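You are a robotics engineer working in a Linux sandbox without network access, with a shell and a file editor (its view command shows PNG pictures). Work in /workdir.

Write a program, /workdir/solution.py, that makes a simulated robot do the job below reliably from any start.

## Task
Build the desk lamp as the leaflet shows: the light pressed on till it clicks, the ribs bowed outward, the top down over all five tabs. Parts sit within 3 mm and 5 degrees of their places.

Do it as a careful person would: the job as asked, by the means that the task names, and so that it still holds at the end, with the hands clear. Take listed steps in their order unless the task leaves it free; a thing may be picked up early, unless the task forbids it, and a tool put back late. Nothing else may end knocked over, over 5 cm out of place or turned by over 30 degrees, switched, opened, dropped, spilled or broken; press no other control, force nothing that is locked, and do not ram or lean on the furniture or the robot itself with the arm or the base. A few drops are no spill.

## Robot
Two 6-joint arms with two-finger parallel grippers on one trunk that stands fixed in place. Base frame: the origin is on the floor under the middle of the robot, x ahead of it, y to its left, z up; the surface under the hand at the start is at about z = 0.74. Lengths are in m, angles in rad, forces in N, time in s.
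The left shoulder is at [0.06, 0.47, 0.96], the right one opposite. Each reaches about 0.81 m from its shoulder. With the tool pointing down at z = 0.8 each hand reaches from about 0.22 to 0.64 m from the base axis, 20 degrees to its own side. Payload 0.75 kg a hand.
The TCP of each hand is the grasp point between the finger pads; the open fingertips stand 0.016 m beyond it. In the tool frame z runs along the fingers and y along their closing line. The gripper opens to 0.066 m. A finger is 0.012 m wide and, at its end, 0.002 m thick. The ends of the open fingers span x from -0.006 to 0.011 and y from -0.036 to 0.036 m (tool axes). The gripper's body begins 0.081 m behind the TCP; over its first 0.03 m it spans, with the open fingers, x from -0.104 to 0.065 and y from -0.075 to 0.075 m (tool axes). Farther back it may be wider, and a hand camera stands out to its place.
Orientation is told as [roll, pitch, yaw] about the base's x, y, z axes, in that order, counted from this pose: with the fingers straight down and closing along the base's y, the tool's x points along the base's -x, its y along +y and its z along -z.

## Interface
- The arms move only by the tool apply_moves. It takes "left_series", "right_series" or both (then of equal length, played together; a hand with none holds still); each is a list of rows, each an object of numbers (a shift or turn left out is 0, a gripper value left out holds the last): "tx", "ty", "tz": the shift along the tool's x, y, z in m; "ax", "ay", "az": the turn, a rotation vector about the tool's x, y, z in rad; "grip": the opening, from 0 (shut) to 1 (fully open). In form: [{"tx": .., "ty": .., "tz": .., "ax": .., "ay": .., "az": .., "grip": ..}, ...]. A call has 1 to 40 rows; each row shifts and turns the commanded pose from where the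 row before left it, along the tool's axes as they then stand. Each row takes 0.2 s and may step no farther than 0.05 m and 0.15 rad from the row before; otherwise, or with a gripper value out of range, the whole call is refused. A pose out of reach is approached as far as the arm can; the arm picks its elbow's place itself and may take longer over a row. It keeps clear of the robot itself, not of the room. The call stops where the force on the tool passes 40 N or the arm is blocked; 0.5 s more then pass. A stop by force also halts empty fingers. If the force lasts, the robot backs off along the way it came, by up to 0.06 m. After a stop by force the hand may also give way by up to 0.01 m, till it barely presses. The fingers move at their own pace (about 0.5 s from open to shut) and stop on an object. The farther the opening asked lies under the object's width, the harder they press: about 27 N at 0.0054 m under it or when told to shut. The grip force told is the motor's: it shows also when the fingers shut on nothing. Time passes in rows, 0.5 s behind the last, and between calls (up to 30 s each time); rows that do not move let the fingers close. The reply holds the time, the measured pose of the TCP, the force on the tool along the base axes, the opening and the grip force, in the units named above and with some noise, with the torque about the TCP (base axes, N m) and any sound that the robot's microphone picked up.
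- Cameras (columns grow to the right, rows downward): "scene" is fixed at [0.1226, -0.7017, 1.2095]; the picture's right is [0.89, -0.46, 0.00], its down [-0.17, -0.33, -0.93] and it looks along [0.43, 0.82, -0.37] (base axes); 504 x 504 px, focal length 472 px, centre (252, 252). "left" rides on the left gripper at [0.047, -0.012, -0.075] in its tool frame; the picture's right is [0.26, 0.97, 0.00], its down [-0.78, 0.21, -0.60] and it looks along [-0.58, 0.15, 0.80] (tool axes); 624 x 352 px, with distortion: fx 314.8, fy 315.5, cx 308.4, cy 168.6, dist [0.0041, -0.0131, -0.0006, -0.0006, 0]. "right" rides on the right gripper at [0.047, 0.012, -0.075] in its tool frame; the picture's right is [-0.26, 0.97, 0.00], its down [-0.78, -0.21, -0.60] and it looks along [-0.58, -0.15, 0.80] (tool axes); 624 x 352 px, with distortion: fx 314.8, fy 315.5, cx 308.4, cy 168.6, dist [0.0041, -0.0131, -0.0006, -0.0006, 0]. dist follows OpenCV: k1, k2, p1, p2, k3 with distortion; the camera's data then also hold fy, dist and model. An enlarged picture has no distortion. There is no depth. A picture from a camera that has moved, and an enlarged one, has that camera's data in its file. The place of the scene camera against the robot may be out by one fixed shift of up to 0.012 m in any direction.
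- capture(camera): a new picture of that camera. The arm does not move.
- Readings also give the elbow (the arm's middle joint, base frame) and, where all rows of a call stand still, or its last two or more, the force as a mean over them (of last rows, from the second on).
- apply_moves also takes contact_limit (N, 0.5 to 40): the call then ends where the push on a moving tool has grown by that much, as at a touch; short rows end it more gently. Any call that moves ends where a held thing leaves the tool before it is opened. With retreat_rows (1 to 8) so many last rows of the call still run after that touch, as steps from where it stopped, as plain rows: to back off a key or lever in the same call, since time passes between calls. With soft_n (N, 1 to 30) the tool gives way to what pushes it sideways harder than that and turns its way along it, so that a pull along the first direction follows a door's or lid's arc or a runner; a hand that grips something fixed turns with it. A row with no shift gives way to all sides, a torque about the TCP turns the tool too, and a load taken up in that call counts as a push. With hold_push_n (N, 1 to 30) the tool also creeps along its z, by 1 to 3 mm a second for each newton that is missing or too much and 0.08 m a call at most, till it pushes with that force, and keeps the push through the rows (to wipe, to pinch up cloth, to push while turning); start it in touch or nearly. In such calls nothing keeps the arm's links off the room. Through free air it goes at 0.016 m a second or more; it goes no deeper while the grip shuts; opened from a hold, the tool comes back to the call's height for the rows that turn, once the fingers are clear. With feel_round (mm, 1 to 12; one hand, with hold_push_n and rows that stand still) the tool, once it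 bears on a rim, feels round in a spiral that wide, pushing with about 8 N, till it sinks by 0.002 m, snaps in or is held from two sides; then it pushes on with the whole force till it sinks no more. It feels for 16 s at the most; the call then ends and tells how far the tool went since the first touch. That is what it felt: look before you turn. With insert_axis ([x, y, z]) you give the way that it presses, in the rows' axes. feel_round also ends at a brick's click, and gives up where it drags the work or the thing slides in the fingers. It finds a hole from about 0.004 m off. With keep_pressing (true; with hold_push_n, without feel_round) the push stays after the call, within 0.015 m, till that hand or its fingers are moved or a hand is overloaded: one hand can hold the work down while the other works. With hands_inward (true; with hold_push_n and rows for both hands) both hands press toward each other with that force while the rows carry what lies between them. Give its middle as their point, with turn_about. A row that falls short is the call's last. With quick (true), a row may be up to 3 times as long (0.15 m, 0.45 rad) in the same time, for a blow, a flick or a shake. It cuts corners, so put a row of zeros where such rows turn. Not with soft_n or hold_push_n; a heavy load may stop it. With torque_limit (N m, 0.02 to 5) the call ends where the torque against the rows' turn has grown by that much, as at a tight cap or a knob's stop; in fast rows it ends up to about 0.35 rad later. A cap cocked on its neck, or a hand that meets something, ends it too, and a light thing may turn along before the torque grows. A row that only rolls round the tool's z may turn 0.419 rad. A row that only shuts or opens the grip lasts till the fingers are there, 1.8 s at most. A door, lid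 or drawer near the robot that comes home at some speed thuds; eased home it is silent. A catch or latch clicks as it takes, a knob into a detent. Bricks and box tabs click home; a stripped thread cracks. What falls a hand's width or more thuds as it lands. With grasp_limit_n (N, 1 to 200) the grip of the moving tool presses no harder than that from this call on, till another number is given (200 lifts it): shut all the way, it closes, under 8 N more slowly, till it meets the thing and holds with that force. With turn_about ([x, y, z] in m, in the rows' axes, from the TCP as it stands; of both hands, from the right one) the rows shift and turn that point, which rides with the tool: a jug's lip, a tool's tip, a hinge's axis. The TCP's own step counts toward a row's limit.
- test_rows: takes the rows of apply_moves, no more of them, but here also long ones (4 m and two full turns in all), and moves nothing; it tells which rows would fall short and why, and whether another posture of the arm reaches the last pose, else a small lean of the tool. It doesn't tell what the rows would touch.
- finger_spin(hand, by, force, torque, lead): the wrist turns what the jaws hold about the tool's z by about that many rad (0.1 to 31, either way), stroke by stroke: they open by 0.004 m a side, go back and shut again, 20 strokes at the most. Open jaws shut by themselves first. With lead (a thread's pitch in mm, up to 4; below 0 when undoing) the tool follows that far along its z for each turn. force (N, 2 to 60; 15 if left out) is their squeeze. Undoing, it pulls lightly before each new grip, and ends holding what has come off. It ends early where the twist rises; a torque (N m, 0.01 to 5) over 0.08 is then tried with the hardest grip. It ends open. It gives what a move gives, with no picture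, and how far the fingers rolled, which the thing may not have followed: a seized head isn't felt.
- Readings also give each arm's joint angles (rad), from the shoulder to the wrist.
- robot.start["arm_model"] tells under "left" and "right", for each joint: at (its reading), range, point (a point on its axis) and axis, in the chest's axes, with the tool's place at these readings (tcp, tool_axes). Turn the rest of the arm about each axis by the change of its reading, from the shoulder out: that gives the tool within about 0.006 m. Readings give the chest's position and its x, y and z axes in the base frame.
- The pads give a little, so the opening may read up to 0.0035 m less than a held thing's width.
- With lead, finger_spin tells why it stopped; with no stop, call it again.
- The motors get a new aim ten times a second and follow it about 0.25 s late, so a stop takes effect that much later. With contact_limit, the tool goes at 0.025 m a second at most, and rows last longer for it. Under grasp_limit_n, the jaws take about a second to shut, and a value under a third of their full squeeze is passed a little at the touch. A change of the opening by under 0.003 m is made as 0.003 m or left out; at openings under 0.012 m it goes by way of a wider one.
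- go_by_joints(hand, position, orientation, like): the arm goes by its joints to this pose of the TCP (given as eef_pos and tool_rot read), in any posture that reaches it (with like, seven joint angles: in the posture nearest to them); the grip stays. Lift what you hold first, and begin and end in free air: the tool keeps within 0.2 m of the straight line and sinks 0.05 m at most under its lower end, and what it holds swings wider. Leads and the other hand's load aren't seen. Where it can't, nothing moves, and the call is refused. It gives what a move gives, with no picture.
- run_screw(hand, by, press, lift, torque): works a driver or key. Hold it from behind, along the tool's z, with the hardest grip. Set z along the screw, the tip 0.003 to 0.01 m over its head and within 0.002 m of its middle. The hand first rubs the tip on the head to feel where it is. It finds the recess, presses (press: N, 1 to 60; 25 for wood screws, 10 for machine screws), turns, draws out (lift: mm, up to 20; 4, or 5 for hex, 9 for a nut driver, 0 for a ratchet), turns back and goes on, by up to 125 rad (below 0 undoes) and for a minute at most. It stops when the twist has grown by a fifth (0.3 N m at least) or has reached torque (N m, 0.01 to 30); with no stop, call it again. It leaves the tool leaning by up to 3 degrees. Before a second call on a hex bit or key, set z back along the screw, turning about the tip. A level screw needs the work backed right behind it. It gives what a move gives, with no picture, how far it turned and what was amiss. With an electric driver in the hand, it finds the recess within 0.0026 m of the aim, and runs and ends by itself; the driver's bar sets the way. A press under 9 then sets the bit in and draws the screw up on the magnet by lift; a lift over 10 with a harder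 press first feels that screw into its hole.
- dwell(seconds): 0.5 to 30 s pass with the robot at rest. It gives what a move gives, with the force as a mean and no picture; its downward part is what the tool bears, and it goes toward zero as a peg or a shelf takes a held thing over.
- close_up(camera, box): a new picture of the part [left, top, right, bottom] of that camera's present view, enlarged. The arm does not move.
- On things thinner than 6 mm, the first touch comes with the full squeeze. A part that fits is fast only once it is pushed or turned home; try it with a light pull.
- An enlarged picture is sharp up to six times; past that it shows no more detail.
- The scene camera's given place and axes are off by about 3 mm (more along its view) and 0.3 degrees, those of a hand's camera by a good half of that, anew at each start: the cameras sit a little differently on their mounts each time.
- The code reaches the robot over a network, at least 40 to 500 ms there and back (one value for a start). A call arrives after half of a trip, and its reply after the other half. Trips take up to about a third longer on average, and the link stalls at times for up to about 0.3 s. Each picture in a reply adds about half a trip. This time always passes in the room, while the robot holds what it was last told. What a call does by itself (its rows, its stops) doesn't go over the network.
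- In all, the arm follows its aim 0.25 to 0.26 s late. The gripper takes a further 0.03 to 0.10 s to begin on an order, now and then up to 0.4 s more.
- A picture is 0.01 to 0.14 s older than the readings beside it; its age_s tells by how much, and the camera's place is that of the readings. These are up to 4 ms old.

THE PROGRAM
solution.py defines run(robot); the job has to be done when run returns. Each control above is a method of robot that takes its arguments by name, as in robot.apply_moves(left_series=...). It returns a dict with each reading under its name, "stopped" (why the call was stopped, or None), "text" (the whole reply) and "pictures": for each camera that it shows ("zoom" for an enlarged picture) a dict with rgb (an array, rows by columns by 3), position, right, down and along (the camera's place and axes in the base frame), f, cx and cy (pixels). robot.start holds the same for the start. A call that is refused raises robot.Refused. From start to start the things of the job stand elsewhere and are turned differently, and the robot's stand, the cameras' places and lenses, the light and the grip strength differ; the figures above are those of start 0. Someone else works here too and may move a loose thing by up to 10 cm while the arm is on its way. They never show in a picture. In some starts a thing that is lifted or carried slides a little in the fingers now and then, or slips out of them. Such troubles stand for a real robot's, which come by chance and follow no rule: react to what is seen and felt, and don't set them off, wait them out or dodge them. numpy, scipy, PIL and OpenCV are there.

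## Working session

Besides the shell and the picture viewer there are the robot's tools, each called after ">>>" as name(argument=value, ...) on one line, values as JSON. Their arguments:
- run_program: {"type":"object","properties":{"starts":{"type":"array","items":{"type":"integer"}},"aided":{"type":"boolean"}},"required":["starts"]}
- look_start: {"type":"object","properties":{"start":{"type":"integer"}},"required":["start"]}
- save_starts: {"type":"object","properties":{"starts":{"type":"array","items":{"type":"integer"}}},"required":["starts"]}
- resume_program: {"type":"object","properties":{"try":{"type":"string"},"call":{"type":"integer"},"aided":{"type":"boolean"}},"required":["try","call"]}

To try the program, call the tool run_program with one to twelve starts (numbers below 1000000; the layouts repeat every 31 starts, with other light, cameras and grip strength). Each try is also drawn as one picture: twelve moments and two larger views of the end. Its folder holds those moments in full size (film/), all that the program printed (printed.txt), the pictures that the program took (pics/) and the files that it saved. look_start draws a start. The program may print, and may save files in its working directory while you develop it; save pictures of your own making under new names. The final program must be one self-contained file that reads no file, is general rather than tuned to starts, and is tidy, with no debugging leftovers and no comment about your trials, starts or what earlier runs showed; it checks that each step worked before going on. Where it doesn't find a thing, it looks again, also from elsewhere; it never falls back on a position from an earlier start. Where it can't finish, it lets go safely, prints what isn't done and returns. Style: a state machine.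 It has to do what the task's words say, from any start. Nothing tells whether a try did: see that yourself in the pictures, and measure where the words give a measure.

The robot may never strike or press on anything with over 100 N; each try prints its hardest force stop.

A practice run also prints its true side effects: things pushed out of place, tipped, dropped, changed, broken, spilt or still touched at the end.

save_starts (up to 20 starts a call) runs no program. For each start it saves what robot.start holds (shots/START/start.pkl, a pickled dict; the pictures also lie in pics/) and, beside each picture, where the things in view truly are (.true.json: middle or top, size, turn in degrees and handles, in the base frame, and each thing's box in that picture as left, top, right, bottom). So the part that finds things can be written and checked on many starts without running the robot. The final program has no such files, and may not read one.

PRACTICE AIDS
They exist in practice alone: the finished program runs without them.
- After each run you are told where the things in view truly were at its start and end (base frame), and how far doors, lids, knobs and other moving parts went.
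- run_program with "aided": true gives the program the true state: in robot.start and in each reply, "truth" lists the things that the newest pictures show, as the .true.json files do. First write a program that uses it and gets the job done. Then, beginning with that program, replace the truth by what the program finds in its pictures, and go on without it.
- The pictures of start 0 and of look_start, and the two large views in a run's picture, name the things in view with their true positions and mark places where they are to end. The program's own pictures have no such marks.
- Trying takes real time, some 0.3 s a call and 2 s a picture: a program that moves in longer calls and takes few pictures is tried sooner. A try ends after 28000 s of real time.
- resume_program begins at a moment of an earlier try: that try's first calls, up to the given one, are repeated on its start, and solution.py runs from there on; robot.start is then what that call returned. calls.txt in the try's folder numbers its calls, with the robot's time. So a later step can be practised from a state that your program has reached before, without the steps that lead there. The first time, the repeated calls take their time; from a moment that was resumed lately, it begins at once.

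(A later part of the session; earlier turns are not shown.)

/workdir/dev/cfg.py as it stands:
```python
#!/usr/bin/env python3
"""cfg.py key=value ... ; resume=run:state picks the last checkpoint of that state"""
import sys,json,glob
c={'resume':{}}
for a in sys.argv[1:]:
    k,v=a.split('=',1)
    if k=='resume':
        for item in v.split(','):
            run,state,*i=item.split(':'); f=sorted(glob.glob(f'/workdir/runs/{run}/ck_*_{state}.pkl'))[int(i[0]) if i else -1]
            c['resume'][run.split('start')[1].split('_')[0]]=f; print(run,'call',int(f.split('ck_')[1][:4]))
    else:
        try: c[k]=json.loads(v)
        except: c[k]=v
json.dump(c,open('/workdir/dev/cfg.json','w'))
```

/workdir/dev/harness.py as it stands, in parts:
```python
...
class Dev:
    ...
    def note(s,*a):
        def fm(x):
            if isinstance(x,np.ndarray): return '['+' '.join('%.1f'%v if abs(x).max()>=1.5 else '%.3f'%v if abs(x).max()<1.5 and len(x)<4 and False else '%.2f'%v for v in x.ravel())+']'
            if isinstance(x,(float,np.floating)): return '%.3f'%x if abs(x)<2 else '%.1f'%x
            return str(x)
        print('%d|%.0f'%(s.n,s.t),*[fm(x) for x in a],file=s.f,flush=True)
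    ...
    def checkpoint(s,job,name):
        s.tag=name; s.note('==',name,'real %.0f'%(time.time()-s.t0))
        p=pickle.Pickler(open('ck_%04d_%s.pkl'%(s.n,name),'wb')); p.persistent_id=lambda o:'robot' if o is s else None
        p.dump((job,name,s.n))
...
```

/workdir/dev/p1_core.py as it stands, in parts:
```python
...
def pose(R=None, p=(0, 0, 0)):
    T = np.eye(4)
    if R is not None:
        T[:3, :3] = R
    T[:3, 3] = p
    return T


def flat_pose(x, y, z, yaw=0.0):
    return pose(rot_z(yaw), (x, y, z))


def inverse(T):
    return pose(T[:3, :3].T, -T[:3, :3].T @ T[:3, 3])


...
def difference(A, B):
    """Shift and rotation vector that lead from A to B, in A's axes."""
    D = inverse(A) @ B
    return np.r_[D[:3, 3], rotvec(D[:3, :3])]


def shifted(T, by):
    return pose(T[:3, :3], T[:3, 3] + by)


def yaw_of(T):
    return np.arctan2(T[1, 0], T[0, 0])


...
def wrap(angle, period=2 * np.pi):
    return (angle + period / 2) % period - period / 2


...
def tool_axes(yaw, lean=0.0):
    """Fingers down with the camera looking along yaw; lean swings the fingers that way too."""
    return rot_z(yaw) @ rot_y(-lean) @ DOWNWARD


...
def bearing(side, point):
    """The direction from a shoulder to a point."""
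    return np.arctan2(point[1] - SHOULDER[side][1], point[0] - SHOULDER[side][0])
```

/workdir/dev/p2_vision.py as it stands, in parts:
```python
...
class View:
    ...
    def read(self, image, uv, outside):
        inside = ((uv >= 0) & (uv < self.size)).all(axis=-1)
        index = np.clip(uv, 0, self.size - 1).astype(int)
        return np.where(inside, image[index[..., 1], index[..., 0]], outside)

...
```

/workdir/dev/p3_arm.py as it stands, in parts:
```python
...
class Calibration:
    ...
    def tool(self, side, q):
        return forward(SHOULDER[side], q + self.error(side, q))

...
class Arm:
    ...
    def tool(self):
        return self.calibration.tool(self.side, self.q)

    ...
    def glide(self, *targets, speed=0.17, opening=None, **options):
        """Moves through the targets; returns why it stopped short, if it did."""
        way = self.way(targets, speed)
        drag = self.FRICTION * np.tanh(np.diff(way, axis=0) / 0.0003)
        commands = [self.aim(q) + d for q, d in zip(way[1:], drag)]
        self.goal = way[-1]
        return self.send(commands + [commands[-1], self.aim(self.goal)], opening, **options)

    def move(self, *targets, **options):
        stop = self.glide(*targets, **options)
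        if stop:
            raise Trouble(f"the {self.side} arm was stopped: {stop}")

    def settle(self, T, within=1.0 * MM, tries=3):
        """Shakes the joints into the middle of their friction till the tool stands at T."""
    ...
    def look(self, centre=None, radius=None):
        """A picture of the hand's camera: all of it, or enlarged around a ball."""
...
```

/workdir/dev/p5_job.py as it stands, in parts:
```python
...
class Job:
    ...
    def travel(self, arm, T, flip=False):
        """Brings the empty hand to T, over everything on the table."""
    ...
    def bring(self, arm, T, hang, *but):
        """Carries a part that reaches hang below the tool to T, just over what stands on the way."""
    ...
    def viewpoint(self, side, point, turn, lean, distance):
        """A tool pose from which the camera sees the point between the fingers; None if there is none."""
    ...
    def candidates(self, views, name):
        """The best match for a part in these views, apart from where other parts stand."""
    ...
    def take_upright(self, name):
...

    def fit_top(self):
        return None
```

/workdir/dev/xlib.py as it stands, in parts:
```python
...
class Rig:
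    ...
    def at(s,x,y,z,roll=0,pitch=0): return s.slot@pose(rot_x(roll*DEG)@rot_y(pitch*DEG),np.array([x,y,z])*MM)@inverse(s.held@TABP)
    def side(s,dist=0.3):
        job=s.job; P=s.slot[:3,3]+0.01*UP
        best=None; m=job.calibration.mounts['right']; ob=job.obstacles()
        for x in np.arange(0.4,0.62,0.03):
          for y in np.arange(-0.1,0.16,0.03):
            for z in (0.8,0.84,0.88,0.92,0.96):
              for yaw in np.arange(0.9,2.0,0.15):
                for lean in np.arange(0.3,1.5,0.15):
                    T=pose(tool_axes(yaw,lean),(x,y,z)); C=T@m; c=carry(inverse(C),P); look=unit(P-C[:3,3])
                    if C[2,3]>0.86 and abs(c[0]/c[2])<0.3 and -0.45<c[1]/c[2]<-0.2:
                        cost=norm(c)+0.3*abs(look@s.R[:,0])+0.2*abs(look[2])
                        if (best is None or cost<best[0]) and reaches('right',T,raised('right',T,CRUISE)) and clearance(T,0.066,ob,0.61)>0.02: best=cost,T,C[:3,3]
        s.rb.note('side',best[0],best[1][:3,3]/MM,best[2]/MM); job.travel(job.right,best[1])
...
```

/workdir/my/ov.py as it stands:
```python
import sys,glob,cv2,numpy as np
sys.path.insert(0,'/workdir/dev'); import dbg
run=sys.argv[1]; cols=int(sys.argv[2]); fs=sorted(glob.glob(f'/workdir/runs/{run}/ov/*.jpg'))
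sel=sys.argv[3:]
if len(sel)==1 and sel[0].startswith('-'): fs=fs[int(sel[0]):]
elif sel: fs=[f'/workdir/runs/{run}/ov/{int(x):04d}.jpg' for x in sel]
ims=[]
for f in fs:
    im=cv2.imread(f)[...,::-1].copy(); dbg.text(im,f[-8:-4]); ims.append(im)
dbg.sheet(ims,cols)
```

View /workdir/my/m1.png

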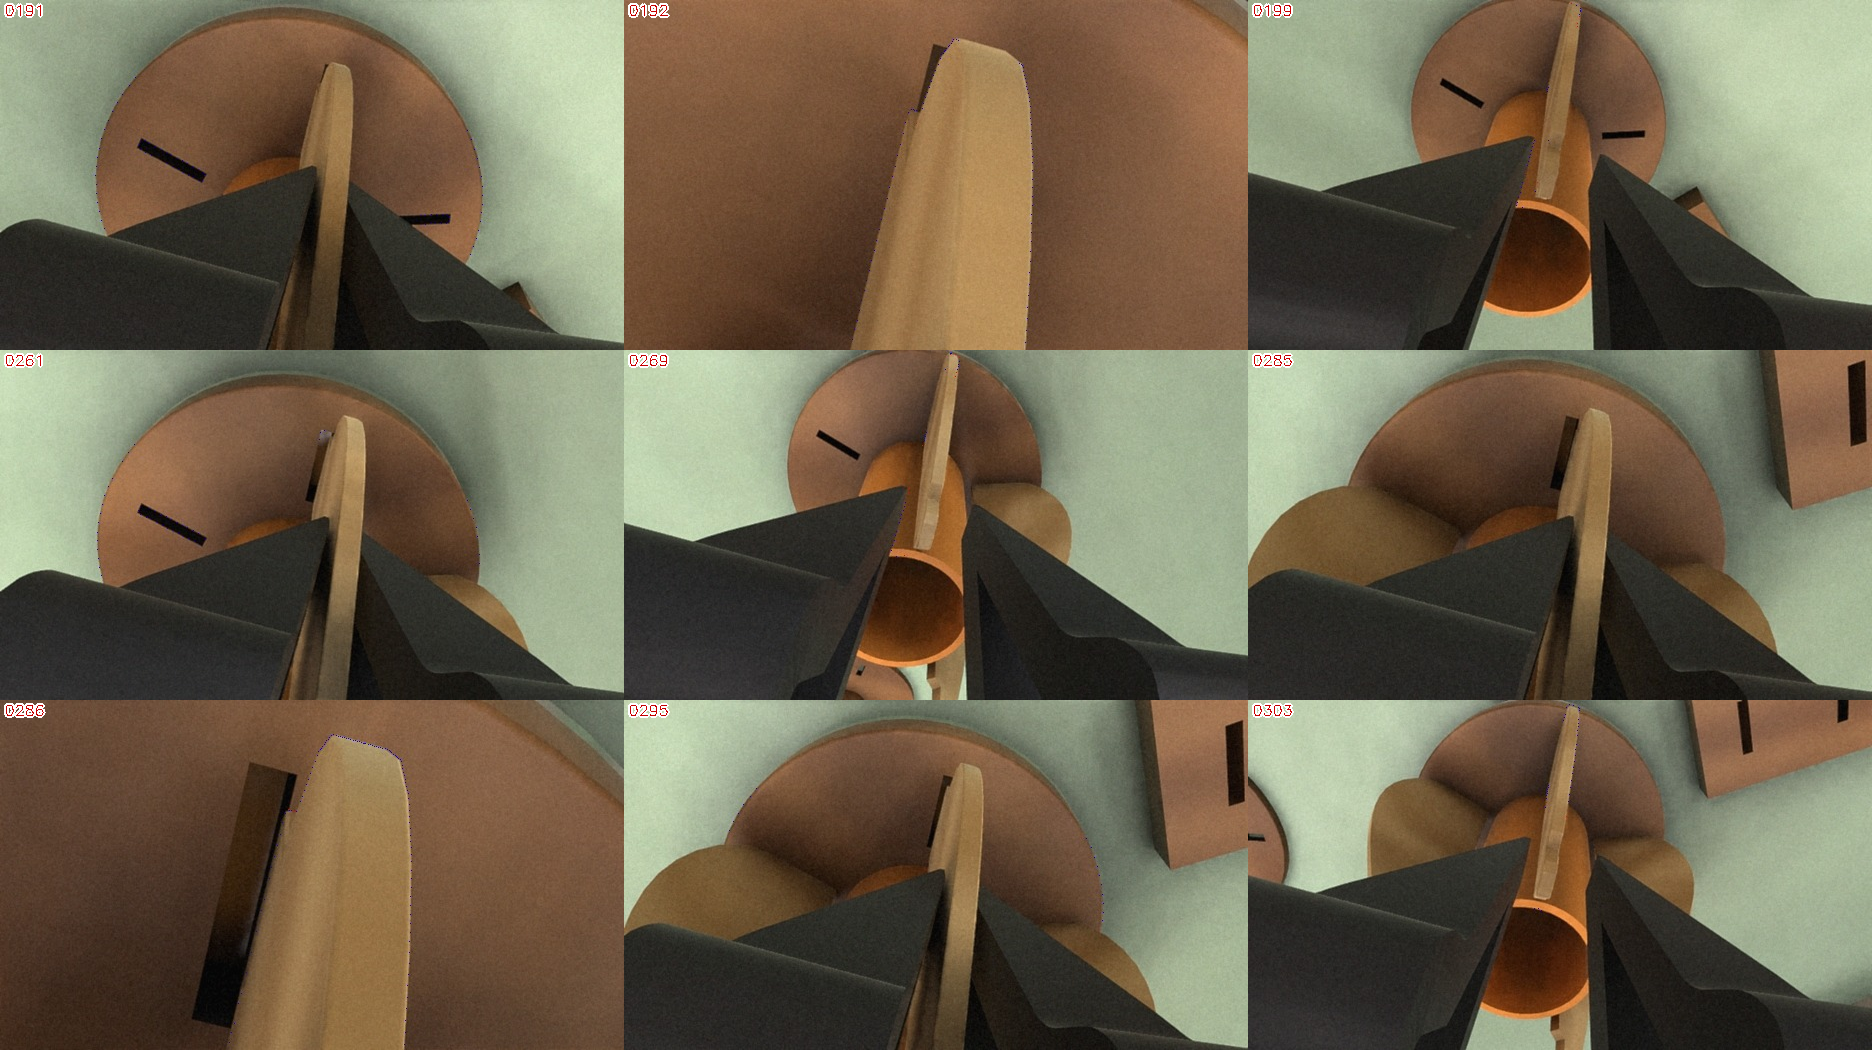

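```bash
cd /workdir/dev && python3 - <<'EOF'
s=open('p5_job.py').read()
a=s.index('    def fit_top(self):')
s=s[:a]+'''    def fit_top(self):
        arm = self.left
        self.travel(arm, self.viewpoint("left", self.at["base"][:3, 3] + 0.12 * UP, 0, -0.45, 0.2))
        arm.look(self.at["base"][:3, 3] + 0.12 * UP, 0.06)
        self.held = self.take_upright("top")
        return self.set_top

    def set_top(self):
        return None
'''
open('p5_job.py','w').write(s)
s=open('xlib.py').read()
s=s.replace("def side(s,dist=0.3):\n        job=s.job; P=s.slot[:3,3]+0.01*UP","def side(s,P=None,low=0.86):\n        job=s.job; P=s.slot[:3,3]+0.01*UP if P is None else P").replace("C[2,3]>0.86","C[2,3]>low")
open('xlib.py','w').write(s)
EOF
./cfg.py resume=034_start12:fit_top
```

```text
034_start12 call 304
```

>>> resume_program(try="034_start12", call=304, aided=true)

```text
start 12: the program ran to its end; ended at 548 s after 10 calls; force stops 0; side effects: none; picture: runs/035_start12/film.png
truly, at the start (base frame, m): lamp base middle [0.325, 0.133, 0.756], turned -176.0 degrees; shade tube middle [0.561, 0.191, 0.795], turned -163.0 degrees; plywood rib middle [0.501, 0.036, 0.816], turned 164.0 degrees; plywood rib middle [0.488, -0.009, 0.816], turned 164.0 degrees; plywood rib middle [0.475, -0.053, 0.816], turned 164.0 degrees; plywood rib middle [0.462, -0.097, 0.816], turned 164.0 degrees; plywood rib middle [0.449, -0.141, 0.816], turned 164.0 degrees; lamp top middle [0.673, 0.46, 0.753], turned -41.0 degrees; puck light middle [0.398, 0.263, 0.753], turned -61.0 degrees; slotted block middle [0.482, -0.055, 0.75], turned -106.0 degrees
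truly, at the end (base frame, m): lamp base middle [0.429, 0.29, 0.756], turned -177.0 degrees; shade tube middle [0.429, 0.289, 0.82], turned -160.0 degrees; plywood rib middle [0.463, 0.247, 0.82], turned -51.0 degrees; plywood rib middle [0.399, 0.244, 0.82], turned -123.0 degrees; plywood rib middle [0.376, 0.304, 0.82], turned 165.0 degrees; lamp top middle [0.482, 0.488, 0.753], turned -43.0 degrees; slotted block middle [0.387, 0.081, 0.75], turned -108.0 degrees
CRASH Trouble('the top is not where it was')
```

```bash
cd /workdir && grep -v 'inch\|settle' runs/035_start12/notes.txt | cut -c1-160; python3 my/ov.py 035_start12 3
```

```text
304|531 resumed (np.float64(0.0035311738794582036), '/workdir/runs/034_start12/ck_0304_fit_top.pkl') /workdir/runs/035_start12
304|531 == fit_top real 0
310|540   measure top 1.000 0.965 195 d [-2.3 -0.5 2.5] tilt 0.098
314|548   measure top 1.000 0.000 0 d [0.00 0.00 0.00] tilt 0.000
Traceback (most recent call last):
  File "/workdir/dev/harness.py", line 62, in main
    else: job.run(getattr(job,cfg.get('state') or name))
          ~~~~~~~^^^^^^^^^^^^^^^^^^^^^^^^^^^^^^^^^^^^^^^
  File "/workdir/dev/p5_job.py", line 35, in run
    state = state()
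  File "/workdir/dev/p5_job.py", line 415, in fit_top
    self.held = self.take_upright("top")
                ~~~~~~~~~~~~~~~~~^^^^^^^
  File "/workdir/dev/p5_job.py", line 250, in take_upright
    held = self.take(self.left, name, turn, lean)
  File "/workdir/dev/p5_job.py", line 164, in take
  File "/workdir/dev/p5_job.py", line 147, in measure
    raise Trouble(f"the {name} is not where it was")
p1_core.Trouble: the top is not where it was
```

View /workdir/my/m1.png

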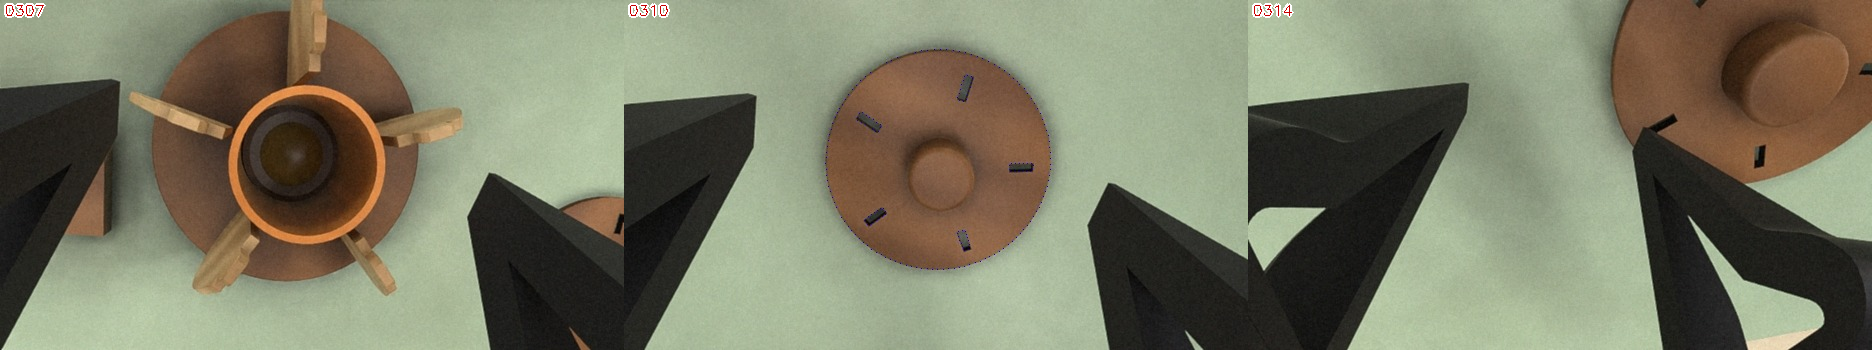

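```bash
cd /workdir/dev && cat > x3.py <<'EOF'
from xlib import *
def experiment(job):
    arm=job.left
    for k in range(3):
        try:
            job.held=job.take_upright('top'); break
        except Trouble:
            job.travel(arm,job.viewpoint('left',job.at['top'][:3,3],0,-0.2,0.35))
            job.at['top']=job.candidates([arm.look()],'top')
    base=job.at['base']
    arm.move(shifted(arm.target,0.03*UP),speed=0.05)
    arm.look()
    job.robot.checkpoint(job,'set_top')
EOF
./cfg.py resume=034_start12:fit_top x=x3
```

```text
034_start12 call 304
```

>>> resume_program(try="034_start12", call=304, aided=true)

```text
start 12: the program ran to its end; ended at 564 s after 21 calls; force stops 0; side effects: lamp lid is still touched; picture: runs/036_start12/film.png
truly, at the start (base frame, m): lamp base middle [0.325, 0.133, 0.756], turned -176.0 degrees; shade tube middle [0.561, 0.191, 0.795], turned -163.0 degrees; plywood rib middle [0.501, 0.036, 0.816], turned 164.0 degrees; plywood rib middle [0.488, -0.009, 0.816], turned 164.0 degrees; plywood rib middle [0.475, -0.053, 0.816], turned 164.0 degrees; plywood rib middle [0.462, -0.097, 0.816], turned 164.0 degrees; plywood rib middle [0.449, -0.141, 0.816], turned 164.0 degrees; lamp top middle [0.673, 0.46, 0.753], turned -41.0 degrees; puck light middle [0.398, 0.263, 0.753], turned -61.0 degrees; slotted block middle [0.482, -0.055, 0.75], turned -106.0 degrees
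truly, at the end (base frame, m): lamp base middle [0.429, 0.29, 0.756], turned -177.0 degrees; shade tube middle [0.429, 0.289, 0.82], turned -160.0 degrees; plywood rib middle [0.463, 0.247, 0.82], turned -51.0 degrees; plywood rib middle [0.399, 0.244, 0.82], turned -123.0 degrees; plywood rib middle [0.376, 0.304, 0.82], turned 165.0 degrees; lamp top middle [0.483, 0.486, 0.783], turned -44.0 degrees; slotted block middle [0.387, 0.081, 0.75], turned -108.0 degrees
```

```bash
cd /workdir && grep -v 'inch\|settle' runs/036_start12/notes.txt | cut -c1-160; python3 my/ov.py 036_start12 3 -3
```

```text
304|531 resumed (np.float64(0.0035311738794582036), '/workdir/runs/034_start12/ck_0304_fit_top.pkl') /workdir/runs/036_start12
308|537   measure top 1.000 0.950 192 d [-2.6 -0.7 2.3] tilt 0.037
311|543   measure top 1.000 0.000 0 d [0.00 0.00 0.00] tilt 0.000
314|548   spotted top 0.857 [472.7 497.0 746.0]
317|551   measure top 1.000 0.960 194 d [-0.46 -1.31 1.33] tilt 0.033
320|556   measure top 1.000 0.913 84 d [1.39 0.80 0.21] tilt 0.160
321|559   at grasp [-0.52 -0.84 0.46] [-0.02 0.05 -0.02]
322|561   gripped top 32.2 32.7
323|561   measure top 1.000 0.988 81 d [1.13 -1.24 0.22] tilt 0.332
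323|561   in hand top [3.0 -0.6 19.5]
325|563 == set_top real 50
```

View /workdir/my/m1.png

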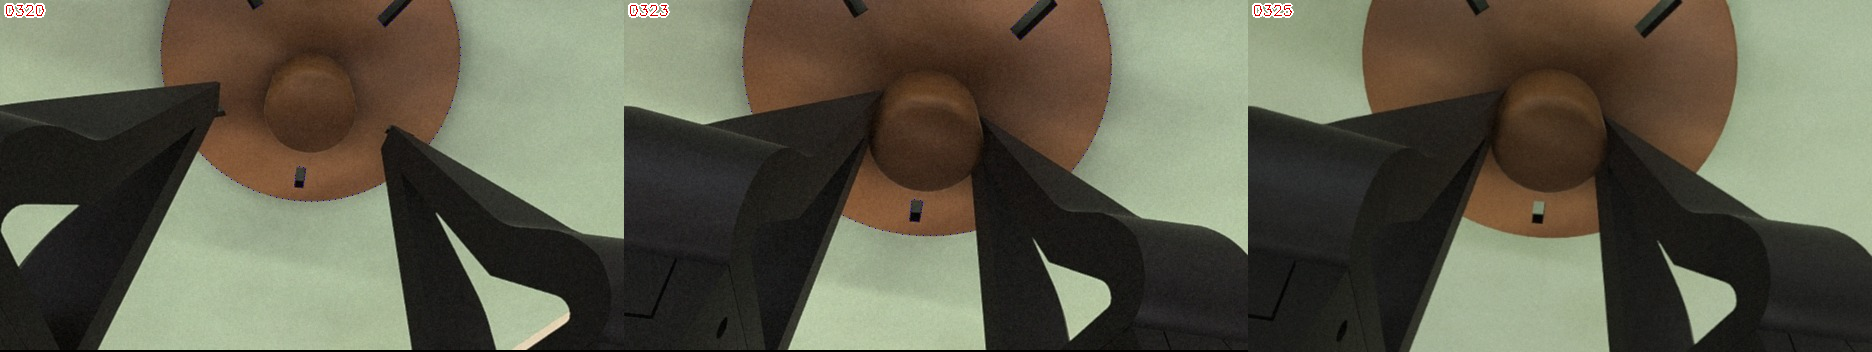

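```bash
cd /workdir/dev && cat > x4.py <<'EOF'
from xlib import *
def experiment(job):
    arm=job.left; rb=job.robot; base=job.at['base']; held=job.held
    R=tool_axes(bearing('left',base[:3,3]))
    yaw=yaw_of(pose(R)@held); yaw+=wrap(yaw_of(base)-yaw,FIFTH)
    seat=flat_pose(*base[:2,3],BASE.level+RIB_TOP+0.006,yaw)   # plate's underside on the tab tops
    def at(x,y,z,a=0): return seat@flat_pose(x*MM,y*MM,z*MM,a*DEG)@inverse(held)
    def st(tag):
        d=difference(seat,arm.tool@held); rb.note(tag,d[:3]/MM,d[3:]/DEG,seat[:3,:3].T@arm.force,arm.width/MM); return d[2]/MM
    job.bring(arm,at(0,0,20),0.03)
    g=Rig(job); P=seat[:3,3]-0.012*UP; g.side(P,0.87)
    for trial in range(3):
        arm.move(at(0,0,5),speed=0.04); arm.settle(at(0,0,3),1*MM,2); st('hover')
        arm.look(); job.right.look(P,0.04)
        arm.glide(at(0,0,-5),speed=0.02); z=st('down')
        arm.look(); job.right.look(P,0.04)
        for a in (3,-3,5,-5,0):
            if z<-2.5: break
            arm.glide(at(0,0,-6,a),speed=0.02); z=st('yaw %d'%a)
        arm.glide(at(0,0,-15 if z<-2.5 else -6),speed=0.02); st('end')
        arm.look(); job.right.look(P,0.04)
EOF
./cfg.py resume=036_start12:set_top x=x4
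```

```text
036_start12 call 325
```

>>> resume_program(try="036_start12", call=325, aided=true)

```text
start 12: the program ran to its end; ended at 610 s after 35 calls; force stops 0; side effects: lamp lid is still touched; picture: runs/037_start12/film.png
truly, at the start (base frame, m): lamp base middle [0.325, 0.133, 0.756], turned -176.0 degrees; shade tube middle [0.561, 0.191, 0.795], turned -163.0 degrees; plywood rib middle [0.501, 0.036, 0.816], turned 164.0 degrees; plywood rib middle [0.488, -0.009, 0.816], turned 164.0 degrees; plywood rib middle [0.475, -0.053, 0.816], turned 164.0 degrees; plywood rib middle [0.462, -0.097, 0.816], turned 164.0 degrees; plywood rib middle [0.449, -0.141, 0.816], turned 164.0 degrees; lamp top middle [0.673, 0.46, 0.753], turned -41.0 degrees; puck light middle [0.398, 0.263, 0.753], turned -61.0 degrees; slotted block middle [0.482, -0.055, 0.75], turned -106.0 degrees
truly, at the end (base frame, m): lamp base middle [0.429, 0.29, 0.756], turned -177.0 degrees; shade tube middle [0.429, 0.289, 0.82], turned -160.0 degrees; plywood rib middle [0.464, 0.246, 0.82], turned -52.0 degrees; plywood rib middle [0.4, 0.244, 0.82], turned -123.0 degrees; plywood rib middle [0.377, 0.304, 0.82], turned 165.0 degrees; plywood rib middle [0.427, 0.344, 0.82], turned 93.0 degrees; plywood rib middle [0.481, 0.308, 0.82], turned 21.0 degrees; lamp top middle [0.43, 0.288, 0.892], turned -105.0 degrees; slotted block middle [0.387, 0.081, 0.75], turned -108.0 degrees; leaflet middle [0.751, 0.02, 0.873], turned -82.0 degrees
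```

```bash
cd /workdir && grep -v 'inch\|settle' runs/037_start12/notes.txt | cut -c1-160; python3 my/ov.py 037_start12 3 -18
```

```text
325|564 resumed (np.float64(0.003494692244509224), '/workdir/runs/036_start12/ck_0325_set_top.pkl') /workdir/runs/037_start12
326|569 side 0.336 [460.0 140.0 920.0] [454.9 51.8 903.7]
331|581 hover [0.2 1.0 2.4] [0.19 -0.03 0.12] [2.1 0.8 -1.1] 32.2
334|584 down [-1.3 0.1 -5.9] [-0.00 0.45 0.04] [-0.1 -0.0 -2.1] 32.2
337|586 end [-0.3 0.5 -12.5] [0.19 -0.09 0.16] [-0.6 0.8 1.6] 32.2
342|593 hover [-0.2 0.4 2.8] [0.08 0.08 -0.12] [-0.34 0.54 -0.80] 32.2
345|596 down [-1.6 -0.3 -7.1] [-0.04 0.27 -0.11] [0.26 -0.47 -1.40] 32.2
348|599 end [-0.5 0.3 -12.8] [0.11 0.01 -0.09] [-0.5 0.2 4.7] 32.2
352|604 hover [0.5 0.2 3.8] [0.09 -0.03 -0.05] [-0.63 -0.13 -0.90] 32.2
355|606 down [-1.4 -0.7 -7.2] [-0.06 0.36 -0.10] [-1.03 0.33 -1.40] 32.2
358|609 end [0.7 0.6 -12.6] [0.23 -0.11 -0.14] [-1.7 -0.3 2.6] 32.2
```

View /workdir/my/m1.png

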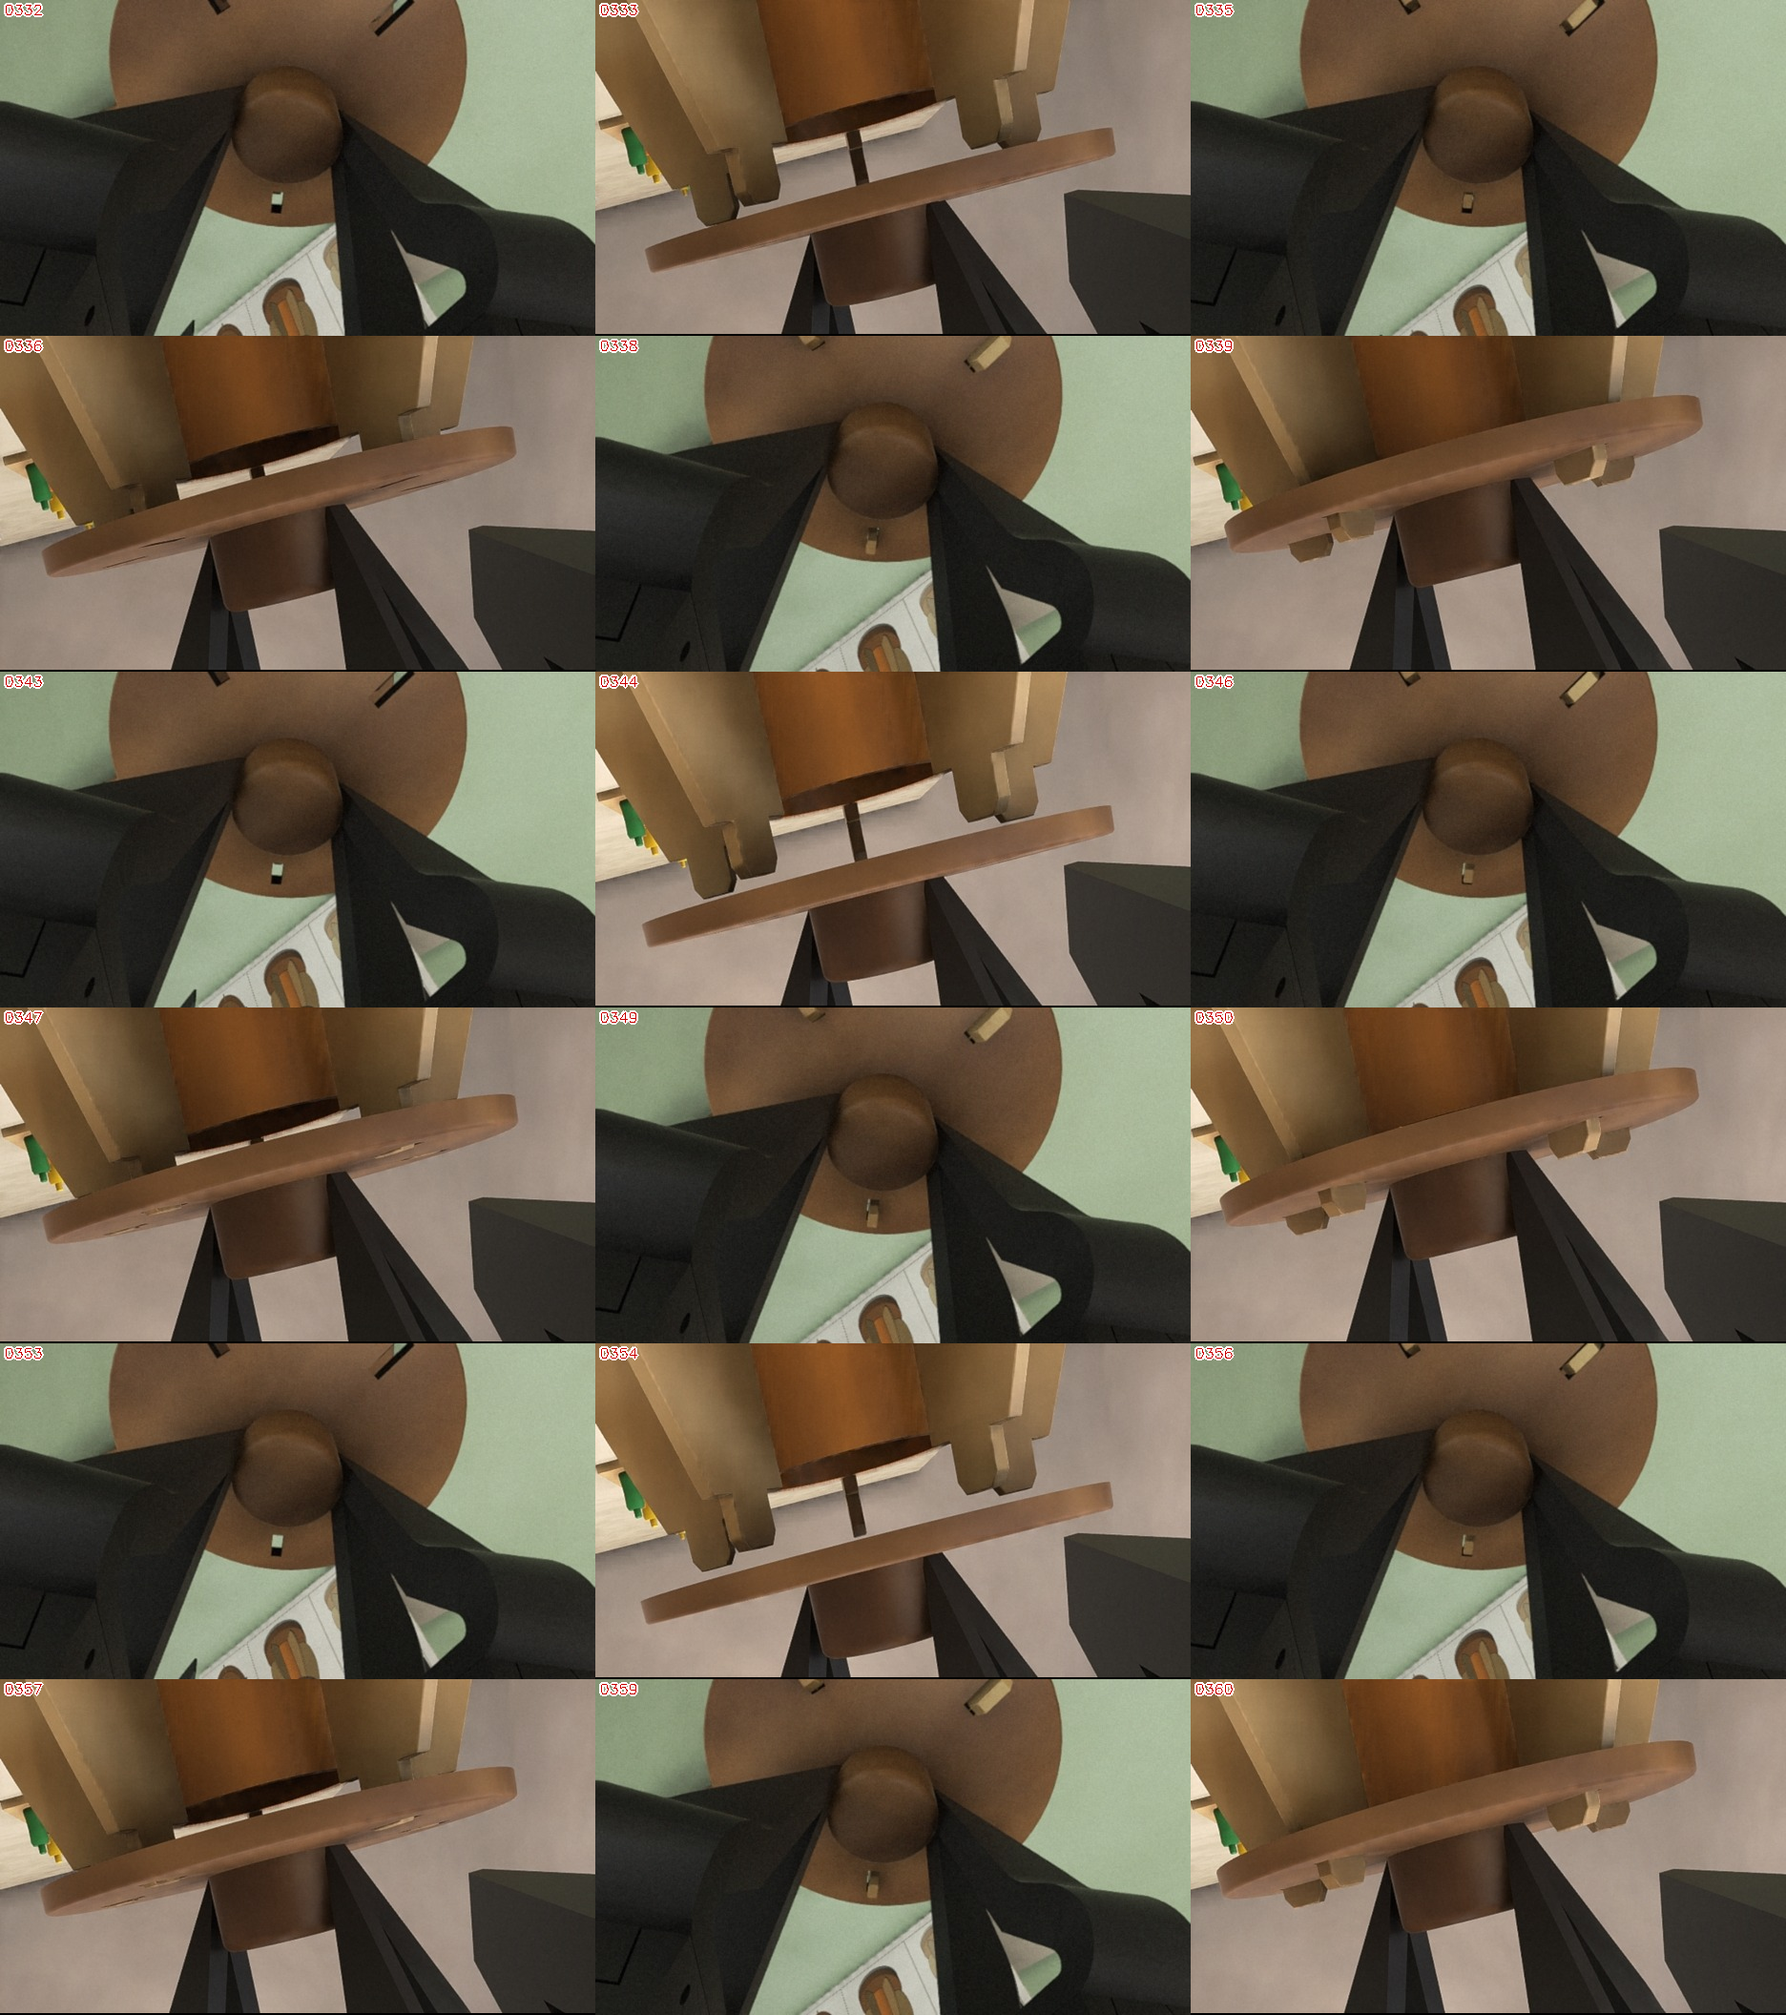

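```bash
cd /workdir/dev; ./cfg.py; cat cfg.json; wc -l *.py; cat p1_core.py
```

```text
{"resume": {}}    33 an1.py
    18 an2.py
    22 an3.py
    19 an4.py
    17 an5.py
    29 an6.py
    14 cfg.py
    28 col1.py
    21 dbg.py
    31 devlog.py
    73 harness.py
   130 lib0.py
   191 p1_core.py
   351 p2_vision.py
   240 p3_arm.py
   174 p4_plan.py
   419 p5_job.py
    23 t1.py
    26 t2.py
    26 t3.py
    28 t4.py
    14 t5.py
    32 t6.py
    13 t7.py
    16 t8.py
    62 vis0.py
    13 x1.py
    16 x2.py
    13 x3.py
    21 x4.py
    28 xlib.py
  2141 total
import cv2
import numpy as np
from scipy import ndimage
from scipy.optimize import least_squares
from scipy.spatial.transform import Rotation

MM = 0.001
DEG = np.pi / 180
UP = np.array([0.0, 0.0, 1.0])
DOWNWARD = np.diag([-1.0, 1.0, -1.0])
TABLE = 0.74


class Trouble(Exception):
    """A step did not work out; the state machine decides whether to try it again."""


# ---------------------------------------------------------------- poses

def rot(vector):
    return cv2.Rodrigues(np.asarray(vector, float))[0]


def rot_x(a):
    c, s = np.cos(a), np.sin(a)
    return np.array([[1, 0, 0], [0, c, -s], [0, s, c]])


def rot_y(a):
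    c, s = np.cos(a), np.sin(a)
    return np.array([[c, 0, s], [0, 1, 0], [-s, 0, c]])


def rot_z(a):
    c, s = np.cos(a), np.sin(a)
    return np.array([[c, -s, 0], [s, c, 0], [0, 0, 1]])


def rotvec(R):
    axis = np.array([R[2, 1] - R[1, 2], R[0, 2] - R[2, 0], R[1, 0] - R[0, 1]]) / 2
    cosine, sine = (np.trace(R) - 1) / 2, np.sqrt(axis @ axis)
    if cosine < -0.9:
        return Rotation.from_matrix(R).as_rotvec()
    return axis * (np.arctan2(sine, cosine) / sine if sine > 1e-9 else 1.0)


def pose(R=None, p=(0, 0, 0)):
    T = np.eye(4)
    if R is not None:
        T[:3, :3] = R
    T[:3, 3] = p
    return T


def flat_pose(x, y, z, yaw=0.0):
    return pose(rot_z(yaw), (x, y, z))


def inverse(T):
    return pose(T[:3, :3].T, -T[:3, :3].T @ T[:3, 3])


def carry(T, points):
    return np.asarray(points, float) @ T[:3, :3].T + T[:3, 3]


def motion(x):
    """The pose for a shift x[:3] and a rotation vector x[3:]."""
    return pose(rot(x[3:]), x[:3])


def difference(A, B):
    """Shift and rotation vector that lead from A to B, in A's axes."""
    D = inverse(A) @ B
    return np.r_[D[:3, 3], rotvec(D[:3, :3])]


def shifted(T, by):
    return pose(T[:3, :3], T[:3, 3] + by)


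def yaw_of(T):
    return np.arctan2(T[1, 0], T[0, 0])


def tilt_of(T):
    return np.arccos(np.clip(abs(T[2, 2]), 0, 1))


def wrap(angle, period=2 * np.pi):
    return (angle + period / 2) % period - period / 2


def norm(v):
    return np.linalg.norm(v, axis=-1)


def unit(v):
    return v / np.maximum(norm(v), 1e-12)[..., None]


def tool_axes(yaw, lean=0.0):
    """Fingers down with the camera looking along yaw; lean swings the fingers that way too."""
    return rot_z(yaw) @ rot_y(-lean) @ DOWNWARD


def between(A, B, step=0.02, turn=0.1):
    """Evenly spaced poses from A (left out) to B."""
    v, d = rotvec(A[:3, :3].T @ B[:3, :3]), B[:3, 3] - A[:3, 3]
    n = max(1, int(np.ceil(max(norm(d) / step, norm(v) / turn))))
    return [pose(A[:3, :3] @ rot(v * k / n), A[:3, 3] + d * k / n) for k in range(1, n + 1)]


def camera_pose(data):
    u, _, v = np.linalg.svd(np.c_[data["right"], data["down"], data["along"]])
    return pose(u @ v, data["position"])


# ---------------------------------------------------------------- arm geometry

SHOULDER = {"left": np.array([0.06, 0.47, 0.96]), "right": np.array([0.06, -0.47, 0.96])}
JOINT_SIGNS = {"left": np.array([-1, 1, 1, -1, 1, -1]), "right": np.ones(6)}
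UPPER_ARM = np.array([0.06, 0.0, 0.3])
FOREARM, HAND = 0.3, 0.2
WRIST_REACH = 0.595
JOINT_LOW = np.array([-3.0, -1.75, 0.1, -2.97, -1.75, -2.97])
JOINT_HIGH = np.array([3.0, 1.18, 3.0, 2.97, 2.14, 2.97])


def forward(shoulder, q):
    upper = rot_z(q[0]) @ rot_y(q[1])
    fore = upper @ rot_y(q[2])
    hand = fore @ rot_z(q[3]) @ rot_y(q[4]) @ rot_z(q[5])
    return pose(hand, shoulder + upper @ UPPER_ARM + fore[:, 2] * FOREARM + hand[:, 2] * HAND)


def backward(shoulder, T, near=None):
    """Joint angles for a tool pose, elbow up; a wrist beyond reach gives the stretched arm.
    The wrist is bent downward, or else the way that comes nearer to the given angles."""
    w = T[:3, 3] - T[:3, 2] * HAND - shoulder
    length, kink = norm(UPPER_ARM), np.arctan2(UPPER_ARM[0], UPPER_ARM[2])
    bend = np.arccos(np.clip((w @ w - length ** 2 - FOREARM ** 2) / (2 * length * FOREARM), -1, 1))
    rise = np.arctan2(FOREARM * np.sin(bend), length + FOREARM * np.cos(bend))
    q = [np.arctan2(w[1], w[0]), np.arctan2(np.hypot(w[0], w[1]), w[2]) - rise - kink, bend + kink]
    R = (rot_z(q[0]) @ rot_y(q[1] + q[2])).T @ T[:3, :3]
    q = np.array(q + [np.arctan2(R[1, 2], R[0, 2]), np.arccos(np.clip(R[2, 2], -1, 1)), np.arctan2(R[2, 1], -R[2, 0])])
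    return flipped(q) if near is not None and np.cos(q[3] - near[3]) < 0 else q


def jacobian(shoulder, q, point):
    """How a point that rides with the tool shifts and turns for each joint's turn."""
    upper = rot_z(q[0]) @ rot_y(q[1])
    fore = upper @ rot_y(q[2])
    wrist = fore @ rot_z(q[3])
    axes = np.array([UP, upper[:, 1], upper[:, 1], fore[:, 2], wrist[:, 1], (wrist @ rot_y(q[4]))[:, 2]])
    elbow = shoulder + upper @ UPPER_ARM
    places = np.array([shoulder] * 2 + [elbow] + [elbow + fore[:, 2] * FOREARM] * 3)
    return np.c_[np.cross(axes, point - places), axes].T


def flipped(q):
    """The same tool pose with the wrist bent the other way."""
    return np.r_[q[:3], wrap(q[3] + np.pi), -q[4], wrap(q[5] + np.pi)]


def levers(q):
    """How far the weight beyond shoulder, elbow and wrist hangs out, as a measure of their load."""
    upper = UPPER_ARM[0] * np.cos(q[1]) + UPPER_ARM[2] * np.sin(q[1])
    fore = FOREARM * np.sin(q[1] + q[2])
    hand = 0.4 * HAND * (np.sin(q[1] + q[2]) * np.cos(q[4]) + np.cos(q[1] + q[2]) * np.sin(q[4]) * np.cos(q[3]))
    return np.array([0.0, upper + 0.7 * (fore + hand), fore + hand, 0.0, hand, 0.0])


def reaches(side, *poses, spare=0.0, flip=False):
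    """Whether the arm can follow these poses, one close after the other, in one posture."""
    q = None
    for T in poses:
        if norm(T[:3, 3] - T[:3, 2] * HAND - SHOULDER[side]) > WRIST_REACH - spare:
            return False
        before, q = q, backward(SHOULDER[side], T, q)
        if before is None and flip:
            q = flipped(q)
        jumps = before is not None and abs(q - before).max() > 1.0
        if jumps or abs(q[4]) < 0.2 or (q < JOINT_LOW).any() or (q > JOINT_HIGH).any():
            return False
    return True


def bearing(side, point):
    """The direction from a shoulder to a point."""
    return np.arctan2(point[1] - SHOULDER[side][1], point[0] - SHOULDER[side][0])
```

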